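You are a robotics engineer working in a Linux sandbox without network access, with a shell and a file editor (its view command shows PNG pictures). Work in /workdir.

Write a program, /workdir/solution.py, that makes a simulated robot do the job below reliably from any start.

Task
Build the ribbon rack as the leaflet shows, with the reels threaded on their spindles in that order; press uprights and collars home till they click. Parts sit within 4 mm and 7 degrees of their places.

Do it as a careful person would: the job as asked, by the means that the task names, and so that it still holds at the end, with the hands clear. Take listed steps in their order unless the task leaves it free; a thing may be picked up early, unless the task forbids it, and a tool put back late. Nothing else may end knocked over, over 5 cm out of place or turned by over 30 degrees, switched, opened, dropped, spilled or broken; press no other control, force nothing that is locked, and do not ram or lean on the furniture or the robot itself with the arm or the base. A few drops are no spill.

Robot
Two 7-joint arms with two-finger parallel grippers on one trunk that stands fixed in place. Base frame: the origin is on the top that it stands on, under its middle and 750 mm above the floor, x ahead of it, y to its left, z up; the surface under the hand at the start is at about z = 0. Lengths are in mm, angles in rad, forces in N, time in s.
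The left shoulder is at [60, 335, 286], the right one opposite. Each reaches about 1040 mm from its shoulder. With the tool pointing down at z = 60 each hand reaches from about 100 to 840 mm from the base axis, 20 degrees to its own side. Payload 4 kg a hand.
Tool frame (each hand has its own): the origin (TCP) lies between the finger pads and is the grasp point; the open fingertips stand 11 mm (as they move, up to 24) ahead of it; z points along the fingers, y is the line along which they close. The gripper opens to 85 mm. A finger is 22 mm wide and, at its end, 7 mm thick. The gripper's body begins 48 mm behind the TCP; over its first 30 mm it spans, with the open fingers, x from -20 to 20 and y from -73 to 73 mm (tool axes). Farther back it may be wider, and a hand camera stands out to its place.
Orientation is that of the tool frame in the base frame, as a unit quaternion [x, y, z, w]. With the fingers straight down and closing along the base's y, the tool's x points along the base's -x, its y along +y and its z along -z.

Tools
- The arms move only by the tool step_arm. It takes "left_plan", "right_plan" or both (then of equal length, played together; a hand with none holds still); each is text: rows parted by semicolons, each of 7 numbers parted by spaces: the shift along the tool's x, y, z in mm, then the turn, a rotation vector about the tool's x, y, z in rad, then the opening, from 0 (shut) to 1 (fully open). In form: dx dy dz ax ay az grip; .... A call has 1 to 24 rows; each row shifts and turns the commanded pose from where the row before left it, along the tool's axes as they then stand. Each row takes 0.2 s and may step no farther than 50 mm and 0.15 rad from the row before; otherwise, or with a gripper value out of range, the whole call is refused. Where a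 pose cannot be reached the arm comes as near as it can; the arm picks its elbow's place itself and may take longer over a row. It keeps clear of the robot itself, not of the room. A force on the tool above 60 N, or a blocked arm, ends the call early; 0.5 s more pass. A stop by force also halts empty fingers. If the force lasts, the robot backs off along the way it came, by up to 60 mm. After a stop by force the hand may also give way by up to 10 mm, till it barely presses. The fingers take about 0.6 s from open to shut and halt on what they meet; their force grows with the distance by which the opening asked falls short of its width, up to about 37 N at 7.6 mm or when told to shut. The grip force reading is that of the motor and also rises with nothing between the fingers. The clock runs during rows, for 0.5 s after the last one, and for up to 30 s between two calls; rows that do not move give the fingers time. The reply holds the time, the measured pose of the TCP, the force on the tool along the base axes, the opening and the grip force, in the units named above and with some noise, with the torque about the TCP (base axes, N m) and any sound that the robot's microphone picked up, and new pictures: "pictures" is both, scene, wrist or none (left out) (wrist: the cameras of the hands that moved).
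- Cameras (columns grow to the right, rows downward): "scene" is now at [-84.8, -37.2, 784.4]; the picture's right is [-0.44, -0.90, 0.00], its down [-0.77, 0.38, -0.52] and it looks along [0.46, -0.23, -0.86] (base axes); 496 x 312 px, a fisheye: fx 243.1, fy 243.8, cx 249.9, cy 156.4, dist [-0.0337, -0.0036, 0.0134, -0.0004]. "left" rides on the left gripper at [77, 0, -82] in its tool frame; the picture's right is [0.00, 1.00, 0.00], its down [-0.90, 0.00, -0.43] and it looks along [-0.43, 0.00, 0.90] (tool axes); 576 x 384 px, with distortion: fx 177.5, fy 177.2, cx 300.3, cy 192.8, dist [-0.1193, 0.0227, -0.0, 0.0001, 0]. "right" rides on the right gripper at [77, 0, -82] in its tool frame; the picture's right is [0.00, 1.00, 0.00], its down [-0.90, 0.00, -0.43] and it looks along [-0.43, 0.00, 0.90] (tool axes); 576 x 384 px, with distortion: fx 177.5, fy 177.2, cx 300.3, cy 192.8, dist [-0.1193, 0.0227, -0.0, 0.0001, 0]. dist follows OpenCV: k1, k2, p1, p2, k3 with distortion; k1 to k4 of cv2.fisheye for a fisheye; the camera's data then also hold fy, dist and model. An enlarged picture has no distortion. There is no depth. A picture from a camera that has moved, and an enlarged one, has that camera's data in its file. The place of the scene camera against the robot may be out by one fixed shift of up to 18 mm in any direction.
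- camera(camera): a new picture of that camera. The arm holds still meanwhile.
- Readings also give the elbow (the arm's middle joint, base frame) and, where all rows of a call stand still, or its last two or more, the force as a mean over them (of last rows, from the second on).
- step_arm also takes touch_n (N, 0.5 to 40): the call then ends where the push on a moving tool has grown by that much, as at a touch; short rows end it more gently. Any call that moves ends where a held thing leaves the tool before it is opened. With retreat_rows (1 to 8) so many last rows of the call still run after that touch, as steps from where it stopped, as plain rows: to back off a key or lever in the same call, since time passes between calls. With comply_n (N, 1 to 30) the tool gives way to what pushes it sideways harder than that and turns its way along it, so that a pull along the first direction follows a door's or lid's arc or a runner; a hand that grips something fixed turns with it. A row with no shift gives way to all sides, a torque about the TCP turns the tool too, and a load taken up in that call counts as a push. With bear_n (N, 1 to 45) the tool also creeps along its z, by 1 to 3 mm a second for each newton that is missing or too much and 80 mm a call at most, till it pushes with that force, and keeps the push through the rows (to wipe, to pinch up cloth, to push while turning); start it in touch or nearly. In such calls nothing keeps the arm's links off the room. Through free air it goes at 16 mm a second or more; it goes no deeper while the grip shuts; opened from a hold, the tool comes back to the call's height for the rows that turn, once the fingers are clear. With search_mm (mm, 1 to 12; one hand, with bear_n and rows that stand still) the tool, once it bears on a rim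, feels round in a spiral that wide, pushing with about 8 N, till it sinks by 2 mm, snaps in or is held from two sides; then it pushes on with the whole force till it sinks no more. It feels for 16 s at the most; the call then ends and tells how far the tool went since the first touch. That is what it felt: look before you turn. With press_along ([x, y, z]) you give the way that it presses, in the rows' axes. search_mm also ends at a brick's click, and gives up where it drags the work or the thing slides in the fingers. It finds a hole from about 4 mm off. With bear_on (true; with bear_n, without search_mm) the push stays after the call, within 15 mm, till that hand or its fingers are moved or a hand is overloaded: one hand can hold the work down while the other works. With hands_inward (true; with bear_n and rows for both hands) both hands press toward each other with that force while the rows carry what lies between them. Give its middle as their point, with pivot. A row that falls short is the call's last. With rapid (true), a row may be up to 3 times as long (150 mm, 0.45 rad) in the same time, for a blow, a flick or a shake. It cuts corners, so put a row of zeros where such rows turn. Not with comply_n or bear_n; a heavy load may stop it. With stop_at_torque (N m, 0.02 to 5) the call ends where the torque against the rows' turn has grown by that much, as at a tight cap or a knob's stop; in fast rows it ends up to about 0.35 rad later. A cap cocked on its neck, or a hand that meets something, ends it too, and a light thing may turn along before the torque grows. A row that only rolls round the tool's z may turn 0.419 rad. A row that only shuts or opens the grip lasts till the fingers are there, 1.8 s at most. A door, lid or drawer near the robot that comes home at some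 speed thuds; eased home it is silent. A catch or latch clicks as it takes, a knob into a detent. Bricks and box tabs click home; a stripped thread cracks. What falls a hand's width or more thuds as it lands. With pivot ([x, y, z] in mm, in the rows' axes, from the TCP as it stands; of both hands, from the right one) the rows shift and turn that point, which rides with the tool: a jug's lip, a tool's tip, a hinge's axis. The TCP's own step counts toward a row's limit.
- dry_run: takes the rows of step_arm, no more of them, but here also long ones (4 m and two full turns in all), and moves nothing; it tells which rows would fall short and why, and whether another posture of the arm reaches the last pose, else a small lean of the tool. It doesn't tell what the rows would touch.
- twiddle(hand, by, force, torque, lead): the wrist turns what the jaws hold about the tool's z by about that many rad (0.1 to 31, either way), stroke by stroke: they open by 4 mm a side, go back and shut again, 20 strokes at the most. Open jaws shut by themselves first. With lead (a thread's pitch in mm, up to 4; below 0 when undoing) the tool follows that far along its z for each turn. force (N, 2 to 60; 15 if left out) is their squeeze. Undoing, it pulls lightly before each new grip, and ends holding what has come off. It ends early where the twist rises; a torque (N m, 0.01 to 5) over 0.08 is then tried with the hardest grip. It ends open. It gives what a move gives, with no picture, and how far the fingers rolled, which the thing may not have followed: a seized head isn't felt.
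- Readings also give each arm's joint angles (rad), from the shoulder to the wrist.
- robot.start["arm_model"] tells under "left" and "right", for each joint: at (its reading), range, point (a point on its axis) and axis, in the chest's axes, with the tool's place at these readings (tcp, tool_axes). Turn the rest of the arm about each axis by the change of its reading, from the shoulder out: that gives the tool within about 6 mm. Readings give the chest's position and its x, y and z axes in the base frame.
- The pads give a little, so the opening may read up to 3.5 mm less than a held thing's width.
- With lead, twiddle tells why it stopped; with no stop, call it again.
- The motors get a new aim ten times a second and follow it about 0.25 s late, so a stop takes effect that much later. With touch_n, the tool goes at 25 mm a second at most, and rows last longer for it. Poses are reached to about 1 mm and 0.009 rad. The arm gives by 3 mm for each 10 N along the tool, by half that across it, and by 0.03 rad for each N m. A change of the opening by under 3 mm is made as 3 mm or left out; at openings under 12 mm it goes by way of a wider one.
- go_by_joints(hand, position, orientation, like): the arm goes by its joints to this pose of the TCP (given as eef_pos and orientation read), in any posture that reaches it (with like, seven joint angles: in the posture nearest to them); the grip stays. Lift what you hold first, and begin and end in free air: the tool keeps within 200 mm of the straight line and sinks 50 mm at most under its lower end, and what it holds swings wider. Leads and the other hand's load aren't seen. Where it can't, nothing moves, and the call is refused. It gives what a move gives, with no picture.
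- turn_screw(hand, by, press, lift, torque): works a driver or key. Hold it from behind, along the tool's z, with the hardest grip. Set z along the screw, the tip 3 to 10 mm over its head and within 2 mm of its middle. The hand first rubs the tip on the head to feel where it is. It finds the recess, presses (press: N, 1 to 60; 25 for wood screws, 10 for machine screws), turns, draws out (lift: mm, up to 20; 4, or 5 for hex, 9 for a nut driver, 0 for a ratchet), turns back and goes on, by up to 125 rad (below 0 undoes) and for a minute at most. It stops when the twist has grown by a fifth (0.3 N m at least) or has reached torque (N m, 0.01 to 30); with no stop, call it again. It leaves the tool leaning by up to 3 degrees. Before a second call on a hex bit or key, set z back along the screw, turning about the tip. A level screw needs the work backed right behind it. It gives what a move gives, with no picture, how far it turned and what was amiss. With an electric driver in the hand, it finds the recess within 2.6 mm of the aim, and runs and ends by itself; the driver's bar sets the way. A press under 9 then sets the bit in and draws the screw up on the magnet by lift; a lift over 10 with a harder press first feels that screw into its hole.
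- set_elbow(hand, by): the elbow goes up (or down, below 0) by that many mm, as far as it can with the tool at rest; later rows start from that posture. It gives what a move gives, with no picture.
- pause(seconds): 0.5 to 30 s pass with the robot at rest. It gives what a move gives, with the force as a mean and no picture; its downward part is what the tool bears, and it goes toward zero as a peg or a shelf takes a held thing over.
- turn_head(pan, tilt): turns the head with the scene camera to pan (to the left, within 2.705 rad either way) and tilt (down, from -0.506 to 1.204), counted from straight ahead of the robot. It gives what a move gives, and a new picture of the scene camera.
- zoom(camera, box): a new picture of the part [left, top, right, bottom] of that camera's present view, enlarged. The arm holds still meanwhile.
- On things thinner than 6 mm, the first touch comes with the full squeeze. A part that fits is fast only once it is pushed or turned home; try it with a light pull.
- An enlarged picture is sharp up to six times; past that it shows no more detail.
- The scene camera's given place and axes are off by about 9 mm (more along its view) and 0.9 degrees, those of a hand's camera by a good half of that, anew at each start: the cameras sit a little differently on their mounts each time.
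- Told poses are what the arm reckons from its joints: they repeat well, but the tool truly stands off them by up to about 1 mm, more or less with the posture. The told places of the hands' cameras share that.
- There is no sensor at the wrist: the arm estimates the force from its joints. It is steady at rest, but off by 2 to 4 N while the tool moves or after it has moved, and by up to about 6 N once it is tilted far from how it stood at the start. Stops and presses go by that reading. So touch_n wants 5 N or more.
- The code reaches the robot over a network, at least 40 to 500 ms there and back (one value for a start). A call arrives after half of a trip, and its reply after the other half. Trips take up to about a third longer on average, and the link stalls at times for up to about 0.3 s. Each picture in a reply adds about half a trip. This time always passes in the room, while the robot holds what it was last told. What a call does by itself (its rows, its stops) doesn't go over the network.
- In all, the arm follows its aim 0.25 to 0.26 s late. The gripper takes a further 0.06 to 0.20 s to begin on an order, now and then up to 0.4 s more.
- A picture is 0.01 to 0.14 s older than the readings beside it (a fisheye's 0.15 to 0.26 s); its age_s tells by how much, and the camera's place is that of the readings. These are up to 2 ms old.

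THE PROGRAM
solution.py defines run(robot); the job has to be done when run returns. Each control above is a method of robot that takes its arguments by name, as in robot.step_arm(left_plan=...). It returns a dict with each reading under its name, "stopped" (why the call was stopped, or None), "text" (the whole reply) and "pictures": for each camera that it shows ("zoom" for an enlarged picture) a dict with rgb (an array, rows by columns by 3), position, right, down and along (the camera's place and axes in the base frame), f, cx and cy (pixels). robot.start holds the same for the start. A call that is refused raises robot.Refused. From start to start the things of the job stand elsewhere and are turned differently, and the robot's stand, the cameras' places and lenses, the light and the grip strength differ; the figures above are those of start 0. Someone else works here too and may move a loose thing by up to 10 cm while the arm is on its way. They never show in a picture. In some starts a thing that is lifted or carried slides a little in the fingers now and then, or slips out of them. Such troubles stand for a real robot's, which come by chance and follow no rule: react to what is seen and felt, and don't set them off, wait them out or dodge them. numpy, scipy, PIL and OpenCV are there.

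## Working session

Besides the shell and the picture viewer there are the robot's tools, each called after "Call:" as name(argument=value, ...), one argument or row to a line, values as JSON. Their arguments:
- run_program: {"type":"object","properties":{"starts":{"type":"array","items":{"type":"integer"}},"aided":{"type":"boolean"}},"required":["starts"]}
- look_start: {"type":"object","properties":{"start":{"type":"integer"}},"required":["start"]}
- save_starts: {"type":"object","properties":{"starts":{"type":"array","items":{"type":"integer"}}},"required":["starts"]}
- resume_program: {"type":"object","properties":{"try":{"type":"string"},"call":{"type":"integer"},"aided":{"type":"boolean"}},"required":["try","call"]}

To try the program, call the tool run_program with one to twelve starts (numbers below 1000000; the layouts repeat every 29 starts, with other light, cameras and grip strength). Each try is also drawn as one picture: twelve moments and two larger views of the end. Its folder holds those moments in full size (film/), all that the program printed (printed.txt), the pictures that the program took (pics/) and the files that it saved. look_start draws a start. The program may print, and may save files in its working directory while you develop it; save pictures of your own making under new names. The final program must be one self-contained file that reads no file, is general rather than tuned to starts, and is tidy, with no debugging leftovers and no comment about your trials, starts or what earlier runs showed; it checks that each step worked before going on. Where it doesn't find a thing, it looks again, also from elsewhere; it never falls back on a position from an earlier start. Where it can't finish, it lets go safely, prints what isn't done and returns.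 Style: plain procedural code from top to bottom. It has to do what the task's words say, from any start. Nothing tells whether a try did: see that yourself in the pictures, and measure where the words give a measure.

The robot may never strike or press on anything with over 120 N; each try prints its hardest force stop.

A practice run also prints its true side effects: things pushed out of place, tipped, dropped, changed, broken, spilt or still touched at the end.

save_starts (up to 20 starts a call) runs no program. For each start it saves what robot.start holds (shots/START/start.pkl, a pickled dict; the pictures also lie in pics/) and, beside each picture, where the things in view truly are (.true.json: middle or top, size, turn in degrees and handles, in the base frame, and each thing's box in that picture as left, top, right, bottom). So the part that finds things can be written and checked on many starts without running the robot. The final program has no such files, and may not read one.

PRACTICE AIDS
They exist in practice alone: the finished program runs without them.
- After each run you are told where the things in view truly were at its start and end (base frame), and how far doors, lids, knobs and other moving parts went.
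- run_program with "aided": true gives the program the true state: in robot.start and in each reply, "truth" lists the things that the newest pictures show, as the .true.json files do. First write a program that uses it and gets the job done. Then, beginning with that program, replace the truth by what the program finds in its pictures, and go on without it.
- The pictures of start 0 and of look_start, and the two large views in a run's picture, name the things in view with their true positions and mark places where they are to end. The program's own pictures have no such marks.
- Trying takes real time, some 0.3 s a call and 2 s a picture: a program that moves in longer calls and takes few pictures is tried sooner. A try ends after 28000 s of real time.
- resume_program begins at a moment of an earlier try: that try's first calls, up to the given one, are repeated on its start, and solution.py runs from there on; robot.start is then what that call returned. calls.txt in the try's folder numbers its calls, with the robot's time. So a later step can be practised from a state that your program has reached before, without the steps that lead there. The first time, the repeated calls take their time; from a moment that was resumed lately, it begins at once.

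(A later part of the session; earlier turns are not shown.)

```bash
cd /workdir && cat src/da_survey.py src/db_search.py
```

```text
# ---------------------------------------------------------------- finding things

def on_plane(view, spots, height):
    """Where the rays through these pixels meet the level plane at this height."""
    eye = eye_pose(view)
    rays = np.c_[(np.reshape(spots, (-1, 2)) - view['centre']) / view['f'], np.ones(np.size(spots) // 2)] @ eye[:3, :3].T
    return eye[:3, 3] + rays * (height - eye[2, 3]) / np.minimum(rays[:, 2:], -0.2)


def matches(view, shape, turns, height, scale, count, apart):
    """The best matches of the shape's outline from above, turned in each of these ways, at this height in the view."""
    rows, columns = view['rgb'].shape[:2]
    corners = on_plane(view, [(0, 0), (columns, 0), (0, rows), (columns, rows)], height)[:, :2]
    low, high = np.maximum(corners.min(0), WORK_AREA[0]), np.minimum(corners.max(0), WORK_AREA[1])
    grid = np.stack(np.meshgrid(np.arange(low[0], high[0], scale), np.arange(low[1], high[1], scale), height), -1)[:, :, 0]
    few = grid[::4, ::4]
    seen = in_sight(view, few.reshape(-1, 3)).reshape(few.shape[:2]).astype(np.float32)
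    field = edge_field(sample(view['rgb'], pixels(view, grid)), 1.0) * cv2.resize(seen, grid.shape[1::-1])[..., None]
    best, best_turn = np.full(grid.shape[:2], -1.0, np.float32), np.zeros(grid.shape[:2], int)
    for i, frame in enumerate(turns):
        edges = edges_from(1e4 * Z, shape, frame)
        spots = np.round(placed(frame, edges[:, :3])[:, :2] / scale).astype(int)
        along = unit(edges[:, 3:] @ frame[:2, :3].T)
        half = np.abs(spots).max(0)
        kernel = np.zeros((*(2 * half[::-1] + 1), 2), np.float32)
        np.add.at(kernel, tuple((spots + half).T[::-1]), across_doubled(along) / len(edges))
        score = sum(cv2.filter2D(field[..., k], -1, kernel[..., k], borderType=cv2.BORDER_CONSTANT) for k in (0, 1))
        best_turn[score > best] = i
        best = np.maximum(best, score)
    size = 2 * int(apart / scale) + 1
    peaks = np.argwhere(best >= cv2.dilate(best, np.ones((size, size))))
    peaks = peaks[np.argsort(-best[tuple(peaks.T)])[:count]]
    return [(float(best[r, c]), shifted(turns[best_turn[r, c]], grid[r, c] * (1, 1, 0))) for r, c in peaks]


def find_flat(kind, views, height, yaws, spins=(0,)):
    """Adds the best match for a large flat thing that lies apart from the known ones. Returns the view that shows it."""
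    found = [(0.55, None, None)]
    for view in views:
        for _, frame in matches(view, shape_of(kind), [spun(Z, yaw) for yaw in yaws], height, 3.0, 4, 30):
            for spin in spins if all(gap(frame, part['pose'])[0] > 150 for part in PARTS.values()) else ():
                part = new_part(kind, kind, frame @ spun(Z, spin))
                part['pose'], share = fit(part, [view], freedom((20, 20, 8), (1, 1, 5)), 6.0)
                seen = len(edges_in(view, part, part['pose'])) / len(part['shape']['edges'])
                found.append((share * seen ** 0.3, view, part['pose']))
    _, view, frame = max(found, key=lambda each: each[0])
    if view is not None:
        if kind == 'base':
            strips = [placed(frame, line((-70, y, BASE_TOP + 1), (70, y, BASE_TOP + 1))[:, :3]) for y in (-82, 82)]
            front, back = (np.median(sample(view['rgb'], pixels(view, strip)), axis=0) for strip in strips)
            frame = frame if front[1] / front[0] > back[1] / back[0] else frame @ spun(Z, 180)
        add_part(kind, kind, pose(frame[:3, 3] * (1, 1, 0)) @ spun(Z, yaw_of(frame)))
    return view


def bench_axes():
    """Midway between tray and mat, with x from the tray to the mat."""
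    tray, mat = PARTS['tray']['pose'][:3, 3], PARTS['mat']['pose'][:3, 3]
    return pose((tray + mat) / 2 * (1, 1, 0)) @ spun(Z, np.degrees(np.arctan2(mat[1] - tray[1], mat[0] - tray[0])))


def find_leaflet(views):
    """The leaflet's easel, where there is one, stands between the work and the robot."""
    bench, found = bench_axes(), []
    part = new_part('leaflet', 'leaflet', bench @ pose((0, 220, 0)))
    guesses = [bench @ pose((x, y, 0)) @ spun(Z, yaw)
               for x in range(-150, 151, 6) for y in range(160, 300, 4) for yaw in range(-12, 13, 2)]
    for view in views:
        found.append(best_fit(part, [view], freedom((20, 20, 5), (1, 1, 3)), best_guesses(part, [view], guesses, 4.0, 5, 12), 8.0))
    frame, share = max(found, key=lambda each: each[1])
    if share > 0.45:
        add_part('leaflet', 'leaflet', frame)


def look_down(spot, regions, height=HIGH, margin=0):
    """Pictures of regions (sets of points), taken from above the spot, with the hand at this height or higher."""
    for height in np.arange(height, HIGH + 1, 30):
        goal = lookout(spot[:3, 3], (height + 82) / np.cos(np.radians(9)), yaw_of(spot) - 90, 9)
        stretch = {hand: np.linalg.norm(placed(goal, (0, 0, -309)) - STATE['shoulders'][hand]) for hand in HANDS}
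        for hand in sorted(HANDS, key=lambda hand: abs(stretch[hand] - 560)):
            if stretch[hand] < 730 and clearance([goal], 85) > 20:
                park(other_hand(hand))
                if HANDS[hand]['grip'] < 1:
                    set_opening(hand, 85)
                if travel(hand, goal):
                    return [snap(hand, region, margin) for region in regions]
    return []


def tile(spot, y, width, depth):
    return placed(spot, block(-width / 2, width / 2, y - depth / 2, y + depth / 2, 10, 10))


def find_bench():
    """Finds base, tray, mat and leaflet, from more and more places. Returns the pictures."""
    views = []
    for spots in (((480, -230), (450, 130)), ((560, -80), (330, 60)), ((330, -300), (500, 330))):
        for x, y in spots:
            spot = pose((x, y, 0)) @ spun(Z, 90)
            views += look_down(spot, [tile(spot, 0, 800, 530)])
        for kind, height, most, spins in (('base', BASE_TOP, 180, (0, 180)), ('tray', MAT_TOP, 180, (0, 180)), ('mat', MAT_TOP, 90, (0,))):
            if kind not in PARTS and find_flat(kind, views, height, range(0, most, 2), spins) is None:
                break
        else:
            find_leaflet(views)
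            return views
    raise Trouble('base, tray and mat were not all found')


def look_round(again):
    """Pictures of the whole bench; each time again they are taken from other places."""
    x, y = ((0, 0), (70, 40), (-70, -40), (-20, 90))[again % 4]
    spots = [bench_axes() @ pose((along + x, y, 0)) for along in (-360, -160, 110, 300)]
    if gap(HANDS['left']['aim'], bench_axes())[0] < gap(HANDS['right']['aim'], bench_axes())[0]:
        spots.reverse()
    return [view for spot in spots for view in look_down(spot, [tile(spot, y, 430, 286) for y in (-110, 110)])]
def settled(part, ray):
    """The part's pose, slid along the line of sight till it rests on the table or on other parts."""
    skin = placed(part['pose'], part['shape']['skin'])

    def free(up):
        moves = [up * ray + (x, y, 0) for x in (0, -4, 4) for y in (0, -4, 4)]
        return skin[:, 2].min() + up > 0 and any(all(distance_to(other, skin + move) > 0 for other in PARTS.values() if other is not part) for move in moves)

    was_free = free(0)
    for up in np.arange(0, 14, 0.5) * (-1 if was_free else 1):
        if free(up) != was_free:
            return shifted(part['pose'], up * ray)
    return part['pose']


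def colour_of(view, part):
    """Hue, saturation and brightness."""
    middle = middle_of(part['shape'])
    points = placed(part['pose'], middle + 0.75 * (part['shape']['skin'] - middle))
    rgb = np.median(sample(view['rgb'], pixels(view, points)), axis=0)
    return cv2.cvtColor(np.float32([[rgb]]) / 255, cv2.COLOR_RGB2HSV)[0, 0]


def colour_gap(colour, kind):
    if kind not in COLOURS:
        return 0.0
    return np.hypot(abs(chroma(*colour[:2]) - chroma(*COLOURS[kind][:2])), 0.4 * (colour[2] - COLOURS[kind][2]))


def has_its_colours(view, part):
    if part['kind'] in THREADED:
        return colour_share(part, [view], part['pose'][None]) > 0.3 or part['pose'][2, 2] > 0.95
    return colour_gap(colour_of(view, part), part['kind']) < 0.3


def sightings(kind, views, on_side, height, count):
    """What may be loose parts of this kind, with their middles at about this height."""
    shape = shape_of(kind)
    sides = (90, -90) if kind == 'upright' else (90,)
    turns = [spun(Z, yaw) @ spun(Y, side) for side in sides for yaw in range(0, 360, 3)] if on_side else [pose()]
    turns = [each @ pose(-middle_of(shape)) for each in turns]
    top, scale = 0 if on_side else shape['high'][2], 2.5 if kind == 'upright' else 1.5
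    rough = [(score, shifted(frame, height * Z), view) for view in views
             for score, frame in matches(view, shape, turns, height + top, scale, count, 20)]
    taken = [placed(part['pose'], middle_of(part['shape'])) for part in PARTS.values() if part['on'] is None and is_small(part)]
    found = []
    for _, frame, view in sorted(rough, key=lambda each: -each[0]):
        middle = placed(frame, middle_of(shape))
        if len(found) < count and all(np.hypot(*(middle - other)[:2]) > 15 for other in taken):
            taken.append(middle)
            part = new_part('sighting', kind, frame)
            ray = line_of_sight(view, part)
            part['pose'], share = fit_loose(part, [view], ray)
            seen = len(edges_in(view, part, part['pose'])) / len(edges_from(eye_pose(view)[:3, 3], shape, part['pose']))
            found.append({'share': share * seen ** 0.2, 'colour': colour_of(view, part), 'ray': ray, 'rough': frame,
                          'part': part, 'view': view})
    return found


def look_closely(part, ray):
    """Fits a part to two close pictures from either side. Returns whether they bear out its shape and colour."""
    spot = pose(placed(part['pose'], middle_of(part['shape'])) * (1, 1, 0), bench_axes()[:3, :3])
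    views = [view for x, y in ((-80, 50), (80, 10)) for view in look_down(spot @ pose((x, y, 0)), [outline_of(part)], 200, 25)]
    if not views:
        return False
    part['pose'] = fit_loose(part, views, ray)[0]
    check_part(part, views)
    merits = [fit(part, [view], freedom(2, 0.5), 2.0)[1] - colour_gap(colour_of(view, part), part['kind']) for view in views]
    return np.mean(merits) > GOOD_FIT - 0.1


def search(kinds, views, on_side, height):
    """Looks for the lost parts of these kinds, which have about the same shape, and tells them apart by colour."""
    lost = [part for part in LOST.values() if part['kind'] in kinds]
    found = sightings(lost[0]['kind'], views, on_side, height, len(lost) + 5) if lost else []
    while lost and found:
        merit = np.array([[each['share'] - colour_gap(each['colour'], part['kind']) for each in found] for part in lost])
        i, j = np.unravel_index(merit.argmax(), merit.shape)
        part, sighting = lost[i], found.pop(j)
        if merit[i, j] < 0.4:
            break
        if part['kind'] in UPPER_REELS + LOWER_REELS and not on_side:
            top = sighting['part']['pose'] @ pose(sighting['part']['shape']['high'] * Z)
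            part['pose'] = top @ pose(-part['shape']['high'] * Z)
            part['pose'] = settled(part, sighting['ray'])
            sure = merit[i, j] > GOOD_FIT and check_part(part, [sighting['view']])
        else:
            part['pose'] = sighting['rough']
            sure = look_closely(part, sighting['ray'])
        if sure:
            find(lost.pop(i), settled(part, sighting['ray']), None)


def edge_volume(views, grid, directions):
    """For each direction and each point of the grid: how well the views bear out an edge there that no known part has."""
    volume = np.zeros((len(directions), *grid.shape[:-1]), np.float32)
    for view in views:
        spots, scale = pixels(view, grid), view['f'] / np.linalg.norm(eye_pose(view)[:3, 3] - grid.mean((0, 1, 2)))
        field = sample(np.pad(edge_field(view['rgb'], 1.5 * scale)[1:-1, 1:-1], ((1, 1), (1, 1), (0, 0))), spots)
        slopes = np.stack([pixels(view, grid + step) - spots for step in np.eye(3)], -1).astype(np.float32)
        for i, direction in enumerate(directions.astype(np.float32)):
            volume[i] += (field * across_doubled(unit(slopes @ direction))).sum(-1) / len(views)
    points = grid.reshape(-1, 3)
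    room = np.min([points[:, 2]] + [distances_to(part, points) for part in PARTS.values()], 0).reshape(grid.shape[:-1])
    return np.where(room < -6, np.float32(-0.3), maximum_filter(volume * (room > 3), (1, 2, 2, 2)))


def tumbled(part):
    """Turns about the part's middle that cover the ways in which it may lean or stand."""
    if part['kind'] == 'upright':
        turns = [spun(Z, yaw) @ spun(X, pitch) @ spun(Y, lean)
                 for yaw in range(0, 360, 8) for pitch in range(-16, 17, 8) for lean in range(-88, 89, 8)]
    else:
        turns = [spun(Z, yaw) @ spun(Y, lean) for yaw in range(0, 360, 6) for lean in range(0, 139, 6)]
    return [each @ pose(-middle_of(part['shape'])) for each in turns]


def fallen_guesses(part, views, spot, count):
    """The poses, with the part's middle within 130 mm of the spot, whose edges agree best with the views."""
    step, rim, size = 5.0, 20, (53, 53, 26)
    corner = np.r_[spot[:2] - 130, 0]
    grid = corner + step * (np.moveaxis(np.indices(np.add(size, 2 * rim)), 0, -1) - rim)
    directions = unit(np.array([way for way in product(range(-2, 3), repeat=3) if way > (0, 0, 0) and np.gcd.reduce(way) == 1]))
    volume, found = edge_volume(views, grid, directions), []
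    for frame in tumbled(part):
        edges = np.vstack([edges_from(eye_pose(view)[:3, 3] - spot, part['shape'], frame) for view in views])
        edges = edges[np.linspace(0, len(edges) - 1, 70).astype(int)]
        cells = np.round(placed(frame, edges[:, :3]) / step).astype(int) + rim
        ways = np.abs(edges[:, 3:] @ frame[:3, :3].T @ directions.T).argmax(1)
        score = np.zeros(size, np.float32)
        for way, (x, y, z) in zip(ways, cells):
            score += volume[way, x:x + size[0], y:y + size[1], z:z + size[2]]
        found.append((score.max(), shifted(frame, corner + step * np.array(np.unravel_index(score.argmax(), size)))))
    return distinct(part, [frame for _, frame in sorted(found, key=lambda each: -each[0])], count, 14)


def colour_spot(view, colours):
    """How well the view shows these colours close together, leaflet aside, and where that is on the bench."""
    small = cv2.resize(view['rgb'], None, fx=1 / 6, fy=1 / 6, interpolation=cv2.INTER_AREA)
    points = on_plane(view, 6 * np.argwhere(np.ones(small.shape[:2]))[:, ::-1] + 2.5, 30)
    free = np.ones(len(points))
    if 'leaflet' in PARTS:
        free[hidden_by(PARTS['leaflet']['shape'], PARTS['leaflet']['pose'], points, eye_pose(view)[:3, 3], 0)] = 0
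    maps = [cv2.GaussianBlur(colour_match(small, colour) ** 3 * free.reshape(small.shape[:2]), (0, 0), 6) for colour in colours]
    score = np.prod(maps, 0)
    return score.max(), points[score.argmax()]


def coloured_guesses(part, views, view):
    """The poses of threaded reels, along the line on which this view shows their colours, that suit the views best."""
    spot, reels = colour_spot(view, THREADED[part['kind']])[1], THREADED[part['kind']]
    middle = np.mean([reel_seat(colour)[:3, 3] for colour in reels], 0)
    frames = [pose(spot + (eye_pose(view)[:3, 3] - spot) * t - middle) for t in np.linspace(0, 0.3, 12)]
    for count, shift, degrees, keep in ((12000, 10, 180, 60), (4000, 6, 10, 30), (3000, 3, 4, 100)):
        frames = jolted(part, frames, count, shift, degrees)
        frames = frames[above_ground(part, frames)]
        frames = frames[np.argsort(-colour_share(part, views, frames))[:keep]]
    return distinct(part, frames, 4, 12)


def fit_fallen(part, views, guesses):
    """Fits a part that may lean or stand anyhow, from rough guesses. Returns its pose and the share borne out."""
    fits = [(part['pose'], 0.0)]
    for guess in guesses:
        closer = best_guesses(dict(part, pose=guess), views, jolted(part, guess, 2000, 3.5, 3))
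        frame, share = best_fit(part, views, freedom(6, 6), closer, 4.0)
        seen = sum(len(edges_in(view, part, frame)) for view in views)
        whole = sum(len(edges_from(eye_pose(view)[:3, 3], part['shape'], frame)) for view in views)
        fits.append((frame, share * (seen / whole) ** 0.3))
    return max(fits, key=lambda found: found[1])


def look_about(spot, size):
    """Three close pictures, from different sides, of what lies this far round the spot."""
    spot = pose(spot * (1, 1, 0), bench_axes()[:3, :3])
    region = placed(spot, block(-size, size, -size, size, 10, 70))
    return [view for x, y in ((-85, 30), (0, -50), (85, 30)) for view in look_down(spot @ pose((x, y, 0)), [region], 225)]


def search_by_colours(part, views):
    """Looks for lost threaded reels wherever the views show their colours."""
    reels = THREADED[part['kind']]
    rough = coloured_guesses(part, views, max(views, key=lambda view: colour_spot(view, reels)[0]))[0]
    views = look_about(centre_of(dict(part, pose=rough)), 75) if colour_share(part, views, rough[None]) > 0.35 else []
    if views:
        guesses = coloured_guesses(part, views, max(views, key=lambda view: colour_spot(view, reels)[0]))
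        frame, share = fit_fallen(part, views, [rough] + guesses)
        if share > GOOD_FIT and colour_share(part, views, frame[None]) > 0.4:
            find(part, frame, None)


def search_below(part):
    """Looks for a part round the spot where it left the fingers, as it may lean on something there."""
    views = look_about(part['last_seen'], 110)
    if len(views) > 1:
        frame, share = fit_fallen(part, views, fallen_guesses(part, views, part['last_seen'], 12))
        if share > GOOD_FIT:
            find(part, frame, None)


def is_shown(part, views, reach=8.0):
    """Whether the views that see most of the part bear it out; its pose is put right where it has clearly moved."""
    counts = [len(edges_in(view, part, part['pose'])) * view['f'] for view in views]
    for i in np.argsort(counts)[:-4:-1]:
        frame, share = refit(part, [views[i]], reach) if counts[i] > 0.4 * max(counts) else (None, 0)
        if share > GOOD_FIT and has_its_colours(views[i], dict(part, pose=frame)):
            corners = outline_of(part)
            if np.abs(outline_of(dict(part, pose=frame)) - corners)[:, :2].max() > 6:
                move_part(part, frame)
            return True
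    return False


def take_stock():
    """Looks over the whole bench: which parts are still where they were, and where the others are."""
    views = look_round(STATE['rounds'])
    STATE['rounds'] += 1
    for part in list(PARTS.values()):
        bare = not any(other['on'] is part for other in PARTS.values())
        if part['kind'] in ('base', 'rack', 'tray', 'mat') and not is_shown(part, views):
            is_shown(part, views, 110)
        elif is_small(part) and bare and part['on'] in (None, PARTS['tray'], PARTS.get('rack')) and not is_shown(part, views):
            lose(part)
    for part in list(LOST.values()):
        for on, seat in part.get('seats', ()):
            trial = dict(part, pose=on['pose'] @ seat, on=on)
            vacant = on['name'] in PARTS and all(gap(trial['pose'], other['pose'])[0] > 8 for other in PARTS.values())
            if vacant and is_shown(trial, views) and gap(trial['pose'], on['pose'] @ seat)[0] < 10:
                find(part, trial['pose'], on)
                break
    for part in [part for part in LOST.values() if part['kind'] in THREADED]:
        search_by_colours(part, views)
    search(['upright'], views, True, 22)
    search(UPPER_REELS + LOWER_REELS, views, False, 18)
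    for kind, on_side, height in (('spindle', True, 16), ('bar', True, 15), ('collar', False, 11)):
        search([kind], views, on_side, height)
    for part in [part for part in LOST.values() if part['kind'] in ('upright', 'spindle', 'bar') and 'taken_from' in part]:
        search_below(part)
```

```bash
cd /workdir && cat src/e_handle.py src/g_main.py src/z_dev.py dev.py devdrop.py
```

```text
# ---------------------------------------------------------------- choosing grips

def round_grip(part, height, pitch, beyond):
    """Fingers across a round part at this height, pitched off its axis, with the tips so far beyond that axis."""
    return pose((0, 0, height)) @ downward(0, pitch) @ pose((0, 0, beyond - fingertip(grip_width(part))))


def edge_grip(face, pitch, y, side):
    """Fingers on the tenon and the horns of an upright with this face up; the pads' lowest corners are at this y."""
    cos, sin = np.cos(np.radians(pitch)), np.sin(np.radians(pitch))
    along, up = np.array([-face * cos, sin, 0]), np.array([face * sin, cos, 0])
    return pose((-5.3 * face, y, 23) + 11 * up - fingertip(70) * along, np.c_[side * up, np.cross(along, side * up), along])


def upright_grips(part):
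    if is_flat(part):
        return [(abs(pitch - 25) / 5, edge_grip(np.sign(part['pose'][2, 0]), pitch, y, side))
                for pitch, y in ((15, -20), (30, -17.5), (45, -11.6)) for side in (1, -1)]
    spots = {(18, 66): 0, (55, 70): 8, (-28, 25): 10, (20, 15): 12, (58, 20): 12}
    return [(spots[spot] + abs(pitch) / 5 + cost, pose((0, *spot)) @ spun(X, pitch) @ downward(yaw))
            for spot in spots for pitch in range(-75, 166, 15) for cost, yaw in ((0, 90), (6, -90))]


def grips_of(part):
    """Ways to hold the part: cost, and the tool's pose in the part's axes."""
    kind = part['kind']
    if kind == 'upright':
        return upright_grips(part)
    if is_disc(part) and abs(part['pose'][2, 2]) < 0.7:
        return [(pitch / 10, round_grip(part, 0, pitch, 3)) for pitch in (35, 45, 55)]
    if is_disc(part):
        best, depth = 0 if kind == 'collar' else 27, part['shape']['high'][2] - 1.5
        return [(abs(pitch - best) / 2 + less ** 2, round_grip(part, 0, pitch, (depth - less - 11 * np.sin(lean)) / np.cos(lean)))
                for pitch, lean in ((0, 0), (14, 0.244), (27, 0.471)) for less in (0, 1.5, 3)
                if depth - less - 11 * np.sin(lean) > -1]
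    heights, pitches, depths = {
        'spindle': ({50: 0, 75: 1, 105: 4}, {-55: 0, -63: 1, -72: 3, 55: 25, 100: 20, 125: 20}, {8: 0, 5: 2, 2: 6}),
        'bar': ({0: 0, -22: 3, 22: 3, -40: 6, 40: 6}, {60: 1, 90: 0, 120: 1}, {6: 0, 4: 2, 2.5: 5}),
    }.get(kind, ({72: 0, 58: 3, 90: 4}, {72: 0, 85: 1, 60: 3, 48: 8, 110: 6, 130: 12, -72: 8, -110: 6, -130: 12},
                 {18: 0, 13: 8, 8: 20, 4: 35}))
    return [(heights[height] + pitches[pitch] + depths[depth], round_grip(part, height, pitch, depth))
            for height, pitch, depth in product(heights, pitches, depths)]


def spins_of(part, step):
    """The turns that leave the part as it is."""
    flips = (0, 180) if is_disc(part) or part['kind'] == 'bar' else (0,)
    angles = (0,) if part['kind'] == 'upright' else range(0, 360, step)
    return [spun(Z, angle) @ spun(X, flip) for flip in flips for angle in angles]


def awkwardness(hand, tool):
    """A cost for stretching far and for leaning the tool; infinite where the pose is out of the question."""
    stretch = np.linalg.norm(placed(tool, (0, 0, -309)) - STATE['shoulders'][hand])
    lean = angle_between(tool[:3, 2], -Z)
    return np.inf if stretch > 726 or lean > 88 else (max(0, stretch - 660) / 20) ** 2 + lean / 20


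def tightness(room):
    return np.inf if room < 1 else max(0, 7 - room) ** 2


def backed(tool, by):
    return tool @ pose((0, 0, -by))


def varied(ways):
    """The ways, cheapest first, without those that differ little from a cheaper one."""
    chosen = []
    for cost, tool in sorted(ways, key=lambda way: way[0]):
        if all(gap(tool, other)[1] > 20 for _, other in chosen):
            chosen.append((cost, tool))
    return chosen


def opening_for(part, tool):
    """How far the fingers open to come to this pose on the part, less where it is tight; and the room that leaves."""
    path, ways = [backed(tool, by) for by in (0, 12, 35, 70)], []
    for spare in (SPARE_OPENING, TIGHT_OPENING):
        ways.append((grip_width(part) + spare, clearance(path, grip_width(part) + spare, None, (), 5)))
        if ways[-1][1] > 2:
            break
    return max(ways, key=lambda way: way[1])


def ways_to_take(hand, part, grip):
    """Tool poses with this grip on the part, each with its cost."""
    ways = []
    for spin in spins_of(part, 15 if abs(part['pose'][2, 2]) > 0.7 else 5):
        tool = part['pose'] @ spin @ grip
        cost = awkwardness(hand, tool) + gap(HANDS[hand]['aim'], tool)[1] / 90
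        if cost < np.inf:
            room = clearance([tool, shifted(tool, 20 * Z)], grip_width(part), None, [part['name']], 7)
            cost += tightness(room if room < 1 else min(room, 1.4 * opening_for(part, tool)[1]))
        if cost < np.inf:
            ways.append((cost, tool))
    return varied(ways)


def way_in(tool, place, step=3.0):
    """The tool's path from the entry above a place down to this pose, at which the part sits in it."""
    stops = [shifted(tool, place['on']['pose'][:3, :3] @ offset) for offset in place['way']] + [tool]
    return stops[:1] + [frame for a, b in zip(stops, stops[1:]) for frame in between(a, b, step)]


def way_out(tool, place):
    return [backed(tool, d) for d in range(10, 70, 10)] if place['seat'][2, 2] < 0.5 else way_in(tool, place, 12)[-2::-1]


def ways_to_put(hand, part, in_hand, place):
    """Tool poses that put the part in its place, with any spin about its axis, each with its cost."""
    ways, width = [], grip_width(part)
    for spin in spins_of(part, 15 if place['seat'][2, 2] > 0.5 else 5):
        tool = place['on']['pose'] @ place['seat'] @ spin @ inverse(in_hand)
        cost = awkwardness(hand, tool) + awkwardness(hand, shifted(tool, place['way'][0][2] * Z)) / 4
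        if cost < np.inf:
            room = clearance([tool] + way_out(tool, place)[::2], width + TIGHT_OPENING, None, [part['name']], 7)
            cost += tightness(room if room < 1 else clearance(way_in(tool, place, 12), width, None, [part['name']], room))
        if cost < np.inf:
            ways.append((cost, tool))
    return sorted(ways, key=lambda way: way[0])


def lookout_for(tool, place):
    """Beside the entry, so that the held part does not hide its place from the camera."""
    return shifted(way_in(tool, place, 1e3)[0], -place['aside'] * unit(tool[:3, 0] * (1, 1, 0)))


def can_carry(hand, joints, start, tool, place, opening, load):
    found = route(hand, joints, start, lookout_for(tool, place), opening, load)
    return found is not None and follow(hand, found[1], way_in(tool, place, 30)) is not None


def choose_grip(part, place, hands):
    """The hand and its pose on the part that get the part to its place with the most room and ease."""
    width, arrivals = grip_width(part), {}
    queue = [(8 * rank + cost + 3, hand, grip, None, None) for rank, hand in enumerate(hands) for cost, grip in grips_of(part)]
    for _ in range(700):
        if not queue:
            break
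        queue.sort(key=lambda option: -option[0])
        cost, hand, grip, take, put = queue.pop()
        if take is None:
            takes = ways_to_take(hand, part, grip)[:8]
            puts = varied(ways_to_put(hand, part, inverse(grip), place)) if takes else []
            queue += [(cost - 3 + a + b + gap(take, put)[1] / 90, hand, grip, take, put) for a, take in takes for b, put in puts]
            continue
        lifted, key = shifted(take, LIFT * Z), (hand, take.tobytes())
        if key not in arrivals:
            found = route(hand, reading(hand, 'joint angles'), HANDS[hand]['aim'], backed(take, 70), opening_for(part, take)[0], None)
            arrivals[key] = found and follow(hand, found[1], between(backed(take, 70), take) + between(take, lifted))
        if arrivals[key] is not None:
            part['hand'] = hand
            fits = can_carry(hand, arrivals[key], lifted, put, place, width, (part['shape'], inverse(grip)))
            del part['hand']
            if fits:
                return hand, inverse(part['pose']) @ take
    raise NoWay(f"there is no way to get the {part['name']} to its place")
# ---------------------------------------------------------------- the job

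def begin(robot):
    start = robot.start
    STATE.update(robot=robot, reply=start, chest=np.array(start['chest position']), clicks=0, rounds=0,
                 arms={hand: {key: np.array(value) for key, value in model.items()} for hand, model in start['arm_model'].items()})
    STATE['shoulders'] = {hand: STATE['chest'] + model['point'][1] for hand, model in STATE['arms'].items()}
    for hand in ('left', 'right'):
        lens = start['pictures'][hand]
        HANDS[hand] = {'aim': tool_pose(hand), 'axes': tool_pose(hand)[:3, :3], 'grip': 1.0, 'held': None, 'lens': lens,
                       'correction': np.eye(4), 'mount': inverse(tool_pose(hand)) @ camera_of(lens)}


def get_bearings():
    """Finds the large things, and learns from the base how the cameras sit on the hands."""
    for hand in HANDS:
        rise(hand, HIGH - HANDS[hand]['aim'][2, 3])
        park(hand)
    views = find_bench()
    tray = PARTS['tray']
    for i in (0, 1):
        add_part(f'upright {i + 1}', 'upright', tray['pose'] @ pose((*HOLDER_SLOTS[i], HOLDER_TOP)), tray)
        add_part(f'spindle {i + 1}', 'spindle', tray['pose'] @ stand_seats()[i], tray)
    for name in (*UPPER_REELS, *LOWER_REELS, 'bar', 'collar 1', 'collar 2'):
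        lose(new_part(name, name.split()[0], pose()))
    LOST['bar']['seats'] = [(tray, pose(CRADLE) @ spun(Y, 90))]
    for hand in ('left', 'right'):
        park(other_hand(hand))
        calibrate(hand)
    for name in ('tray', 'mat', 'leaflet'):
        if name in PARTS:
            move_part(PARTS[name], refit(PARTS[name], views, 16)[0])


def join(name, members):
    """From now on these parts count as one, which lies as the first of them does."""
    for member in members:
        del PARTS[member['name']]
    return add_part(name, name, members[0]['pose'], members[0]['on'])


def remaining(kind):
    return [name for name, part in (*PARTS.items(), *LOST.items()) if part['kind'] == kind]


def set_uprights():
    base = PARTS['base']
    uprights = [attempt(fill, place_on(base, seat, [(0, 0, 22)], 5, click=True), [f'upright {number}'], ('right', 'left'))
                for number, seat in zip((1, 2), upright_seats()[::-1])]
    join('rack', [base, *uprights])


def stand_spindle():
    """Stands a spindle in the stand's inner hole, with room all round it, and returns it."""
    tray = PARTS['tray']
    place = place_on(tray, stand_seats()[0], [(0, 0, 26)], 6)
    foot = placed(tray['pose'] @ place['seat'], (0, 0, 30))
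    names = sorted(remaining('spindle'), key=lambda name: distance_to(PARTS[name], [foot], 500) if name in PARTS else 1e3)
    spindle = fill(place, names[:1], ('right', 'left'))
    for part in list(PARTS.values()):
        skin = placed(part['pose'], part['shape']['skin'])
        if part is not spindle and is_small(part) and distance_to(spindle, skin[skin[:, 2] > STAND_TOP + 8], 70) < 65:
            lay_aside(part)
    return spindle


def make_roll(name):
    """Threads the reels on a spindle and locks them with a collar."""
    spindle = attempt(stand_spindle)
    members = [spindle]
    for colour in ROLLS[name]:
        depth = SPINDLE_TIP - reel_seat(colour)[2, 3] + reel_width(colour) / 2
        place = place_on(spindle, shifted(reel_seat(colour), 2 * Z), [(0, 0, depth + 7)], 4, aside=55)
        members.append(attempt(fill, place, [colour], ('left', 'right')))
        members[-1]['pose'] = spindle['pose'] @ reel_seat(colour)
    place = place_on(spindle, pose((0, 0, SHOULDER + 5)), [(0, 0, 34)], 15, aside=40, click=True)
    join(name, [*members, attempt(fill, place, remaining('collar'), ('right', 'left'))])


def lay_in_rack(name):
    notch, middle, way = {'upper roll': (UPPER_NOTCH, 74.6, [(0, 0, 40)]),
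                          'lower roll': (LOWER_NOTCH, 74.6, [(0, -14, 55), (0, 0, 6)]),
                          'bar': (BAR_NOTCH, 0, [(0, -10, 40), (0, 0, 6)])}[name]
    attempt(fill, place_on(PARTS['rack'], notch_seat(notch, middle), way, 4), [name], ('right', 'left'))


def check_rack():
    """Looks the rack over, and lays back in whatever has come out of its notches."""
    take_stock()
    for name in (*ROLLS, 'bar'):
        lay_in_rack(name)


def run(robot):
    begin(robot)
    steps = [('finding the parts', get_bearings), ('taking stock', take_stock), ('setting the uprights', set_uprights)]
    for name in ROLLS:
        steps += [(f'threading the {name}', make_roll, name), (f'laying in the {name}', lay_in_rack, name)]
    steps += [('laying in the bar', lay_in_rack, 'bar'), ('the last look', check_rack)]
    try:
        while steps:
            steps[0][1](*steps[0][2:])
            del steps[0]
        print('The rack is built.')
    except (Trouble, robot.Refused) as trouble:
        print(f"Stopped, because {trouble}. Not done: {', '.join(step[0] for step in steps)}.")
    try:
        free_hands()
        for hand in HANDS:
            park(hand)
    except (Trouble, robot.Refused) as trouble:
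        print(f'The hands are not parked: {trouble}.')


# ================================================================ development only
import pickle, time, traceback, os
np.set_printoptions(precision=1, suppress=True, linewidth=200)
LOG = []; SHEET = []; CASES = []; CALLS = [0]
def log(*a): LOG.append(f"[{CALLS[0]} t{STATE['reply']['t']}] " + ' '.join(str(x) for x in a))
class Counting:
    def __init__(s, r): s.r = r; s.start = r.start; s.Refused = r.Refused
    def __getattr__(s, n):
        def f(**k):
            CALLS[0] += 1; r = getattr(s.r, n)(**k)
            if 'left_eef_pos' in r:
                h = k.get('hand') or ('left' if 'left_plan' in k else 'right')
                snd = [l for l in r['text'].split('\n') if not l.startswith(('t:', 'left', 'right', 'chest', 'head'))]
                opts = {a: b for a, b in k.items() if 'plan' not in a and a != 'hand'} if n == 'step_arm' else ''
                LOG.append(f"  {CALLS[0]} {n} {h} {k.get(h+'_plan','').count(';')+1}r {opts or ''} t{r['t']} p{r[h+'_eef_pos']} e{np.array(r[h+'_eef_pos'])-HANDS[h]['aim'][:3,3]} F{r[h+'_wrist_force']} w{r[h+'_gripper_width']} q{np.array(r[h+'_joint angles'])} {' '.join(snd)[:200]}")
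            return r
        return f
def draw(view, part, frame, text):
    im = np.ascontiguousarray(np.clip(view['rgb'], 0, 255).astype(np.uint8))
    for u, v in pixels(view, placed(frame, edges_in(view, part, frame)[:, :3])): cv2.circle(im, (int(u * 16), int(v * 16)), 14, (0, 255, 0), -1, cv2.LINE_AA, 4)
    cv2.putText(im, text, (3, 15), 0, 0.5, (0, 255, 255), 1)
    return im
def state_now():
    return {'PARTS': {n: {k: (v['name'] if k == 'on' and v else v) for k, v in p.items() if k not in ('shape', 'taken_from', 'seats')} for n, p in PARTS.items()},
            'HANDS': {h: {k: (v['name'] if k == 'held' and v else v) for k, v in s.items() if k != 'lens'} for h, s in HANDS.items()},
            'arms': STATE['arms'], 'shoulders': STATE['shoulders'], 'chest': STATE['chest'], 'calls': CALLS[0],
            'reply': {k: v for k, v in STATE['reply'].items() if k not in ('pictures', 'truth', 'arm_model')}}
PICS = []
def keep_case(tag, name=None, views=()):
    ids = []
    for v in views:
        if 'id' not in v:
            v['id'] = len(PICS); PICS.append(dict({k: x for k, x in v.items() if k != 'brass'}, rgb=cv2.imencode('.jpg', np.clip(v['rgb'] + .5, 0, 255).astype(np.uint8), [1, 97, cv2.IMWRITE_JPEG_SAMPLING_FACTOR, cv2.IMWRITE_JPEG_SAMPLING_FACTOR_444])[1]))
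        ids.append(v['id'])
    CASES.append(dict(state_now(), tag=tag, name=name, views=ids)); return len(CASES) - 1
def note(n, tag, part, before, frame, share, views):
    m = move_between(before, frame)
    text = f"{len(SHEET)} k{n} c{CALLS[0]} {tag} {part['name']} {share:.2f} d{m[:3]} r{np.degrees(m[3:])}"
    log('fit', text, 'at', frame[:3, 3])
    view = max(views, key=lambda v: len(edges_in(v, part, frame)))
    SHEET.append(cv2.imencode('.jpg', draw(view, part, frame, text)[..., ::-1], [1, 88])[1])
_refit, _check_held, _best_fit, _look_round, _find_bench, _choose_grip, _fit_camera = refit, check_held, best_fit, look_round, find_bench, choose_grip, fit_camera
LAST = {}
def best_fit(part, views, *a, **k):
    LAST['fit'] = r = _best_fit(part, views, *a, **k); LAST['views'] = views; return r
def refit(part, views, *a):
    n = keep_case('refit', part['name'], views); r = _refit(part, views, *a); note(n, 'rest', part, part['pose'], *r, views); return r
def check_held(hand):
    part = HANDS[hand]['held']; before = part['pose']; state = state_now(); r = _check_held(hand)
    n = keep_case('held', part['name'], LAST['views']); CASES[n].update(state); note(n, 'held', part, before, *LAST['fit'], LAST['views']); return r
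def look_round(*a):
    r = _look_round(*a); log('look_round case', keep_case('round', None, r), len(r)); return r
def find_bench():
    r = _find_bench(); log('bench case', keep_case('bench', None, r), {n: (p['pose'][:2, 3], round(yaw_of(p['pose']))) for n, p in PARTS.items()}); return r
def fit_camera(hand, part, views):
    n = keep_case('camera', hand, views); r = _fit_camera(hand, part, views); m = move_between(np.eye(4), HANDS[hand]['correction']); log('camera', n, hand, r, m[:3], np.degrees(m[3:]) * 10); return r
def choose_grip(part, place, hands):
    n = keep_case('grip', part['name']); CASES[n]['place'] = dict(place, on=place['on']['name']); t = time.process_time()
    h, g = _choose_grip(part, place, hands); log('grip case', n, part['name'], h, 'pitch', round(angle_between(g[:3, 2], -Z)), 'z', round(g[2, 3]), 'cpu', round(time.process_time() - t, 1)); return h, g
_look_closely, _look_down, _take_stock = look_closely, look_down, take_stock
def look_down(*a):
    r = _look_down(*a); LAST['down'] = LAST.get('down', []) + r; return r
def look_closely(part, ray):
    LAST['down'] = []; before = part['pose']; state = state_now(); r = _look_closely(part, ray)
    n = keep_case('close', part['name'], LAST['down']); CASES[n].update(state, ray=ray, before=before, kind=part['kind'])
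    for v in LAST['down']: note(n, 'close', part, before, part['pose'], fit(part, [v], freedom(2, 0.5), 2.0)[1], [v]); log('colour', colour_of(v, part) * (1, 100, 100))
    log('close', part['name'], r, len(LAST['down'])); return r
def take_stock():
    _take_stock(); log('stock', keep_case('stock'), 'LOST', list(LOST), {n: (placed(p['pose'], middle_of(p['shape'])).round().tolist(), round(angle_between(p['pose'][:3, 2], Z))) for n, p in PARTS.items() if is_small(p)})
_fit_fallen = fit_fallen
def fit_fallen(part, views, guesses):
    n = keep_case('fallen', part['name'], views); CASES[n].update(kind=part['kind'], spot=part.get('last_seen')); r = _fit_fallen(part, views, guesses)
    for v in views: note(n, 'fallen', part, r[0], *r, [v])
    return r
DROPS = {}
_travel = travel
def travel(hand, goal):
    part = HANDS[hand]['held']
    if part is not None and DROPS.get(part['name']) is not None:
        f = DROPS.pop(part['name']); found = route(hand, reading(hand, 'joint angles'), HANDS[hand]['aim'], goal, opening_now(hand), load_of(hand))
        play(hand, found[0][:max(1, round(f * len(found[0])))]); log('TEST DROP', part['name'], f, centre_of(part)); print('test drop', part['name'], centre_of(part).round())
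        set_opening(hand, grip_width(part) + 14); set_opening(hand, 0)
    return _travel(hand, goal)
_init = Trouble.__init__
def _logged(s, *a): log('TROUBLE', *a); _init(s, *a)
Trouble.__init__ = _logged
_run = globals().get('run')
def run(robot):
    robot = Counting(robot); t0 = time.time()
    try: dev(robot)
    except Exception:
        print(traceback.format_exc()[-600:]); print('\n'.join(l[:200] for l in LOG[-2:]))
    finally:
        print('cpu', round(time.process_time()))
        open('log.txt', 'w').write('\n'.join(LOG)); pickle.dump(SHEET, open('sheet.pkl', 'wb')); pickle.dump((CASES, PICS), open('cases.pkl', 'wb'))
def dev(robot):
    _run(robot)
def dev(robot):
    rng = np.random.default_rng(int(abs(robot.start['left_eef_pos'][0]) * 10) + SEED)
    for name, p in CHANCE.items():
        f = rng.choice([rng.uniform(0.1, 0.4), rng.uniform(0.1, 1.0)])
        if rng.uniform() < p: DROPS[name] = f
    _run(robot)
SEED = 0
CHANCE = {'upright 1': 0.0, 'upright 2': 0.0, 'upper roll': 1.0, 'lower roll': 1.0, 'bar': 1.0}
```

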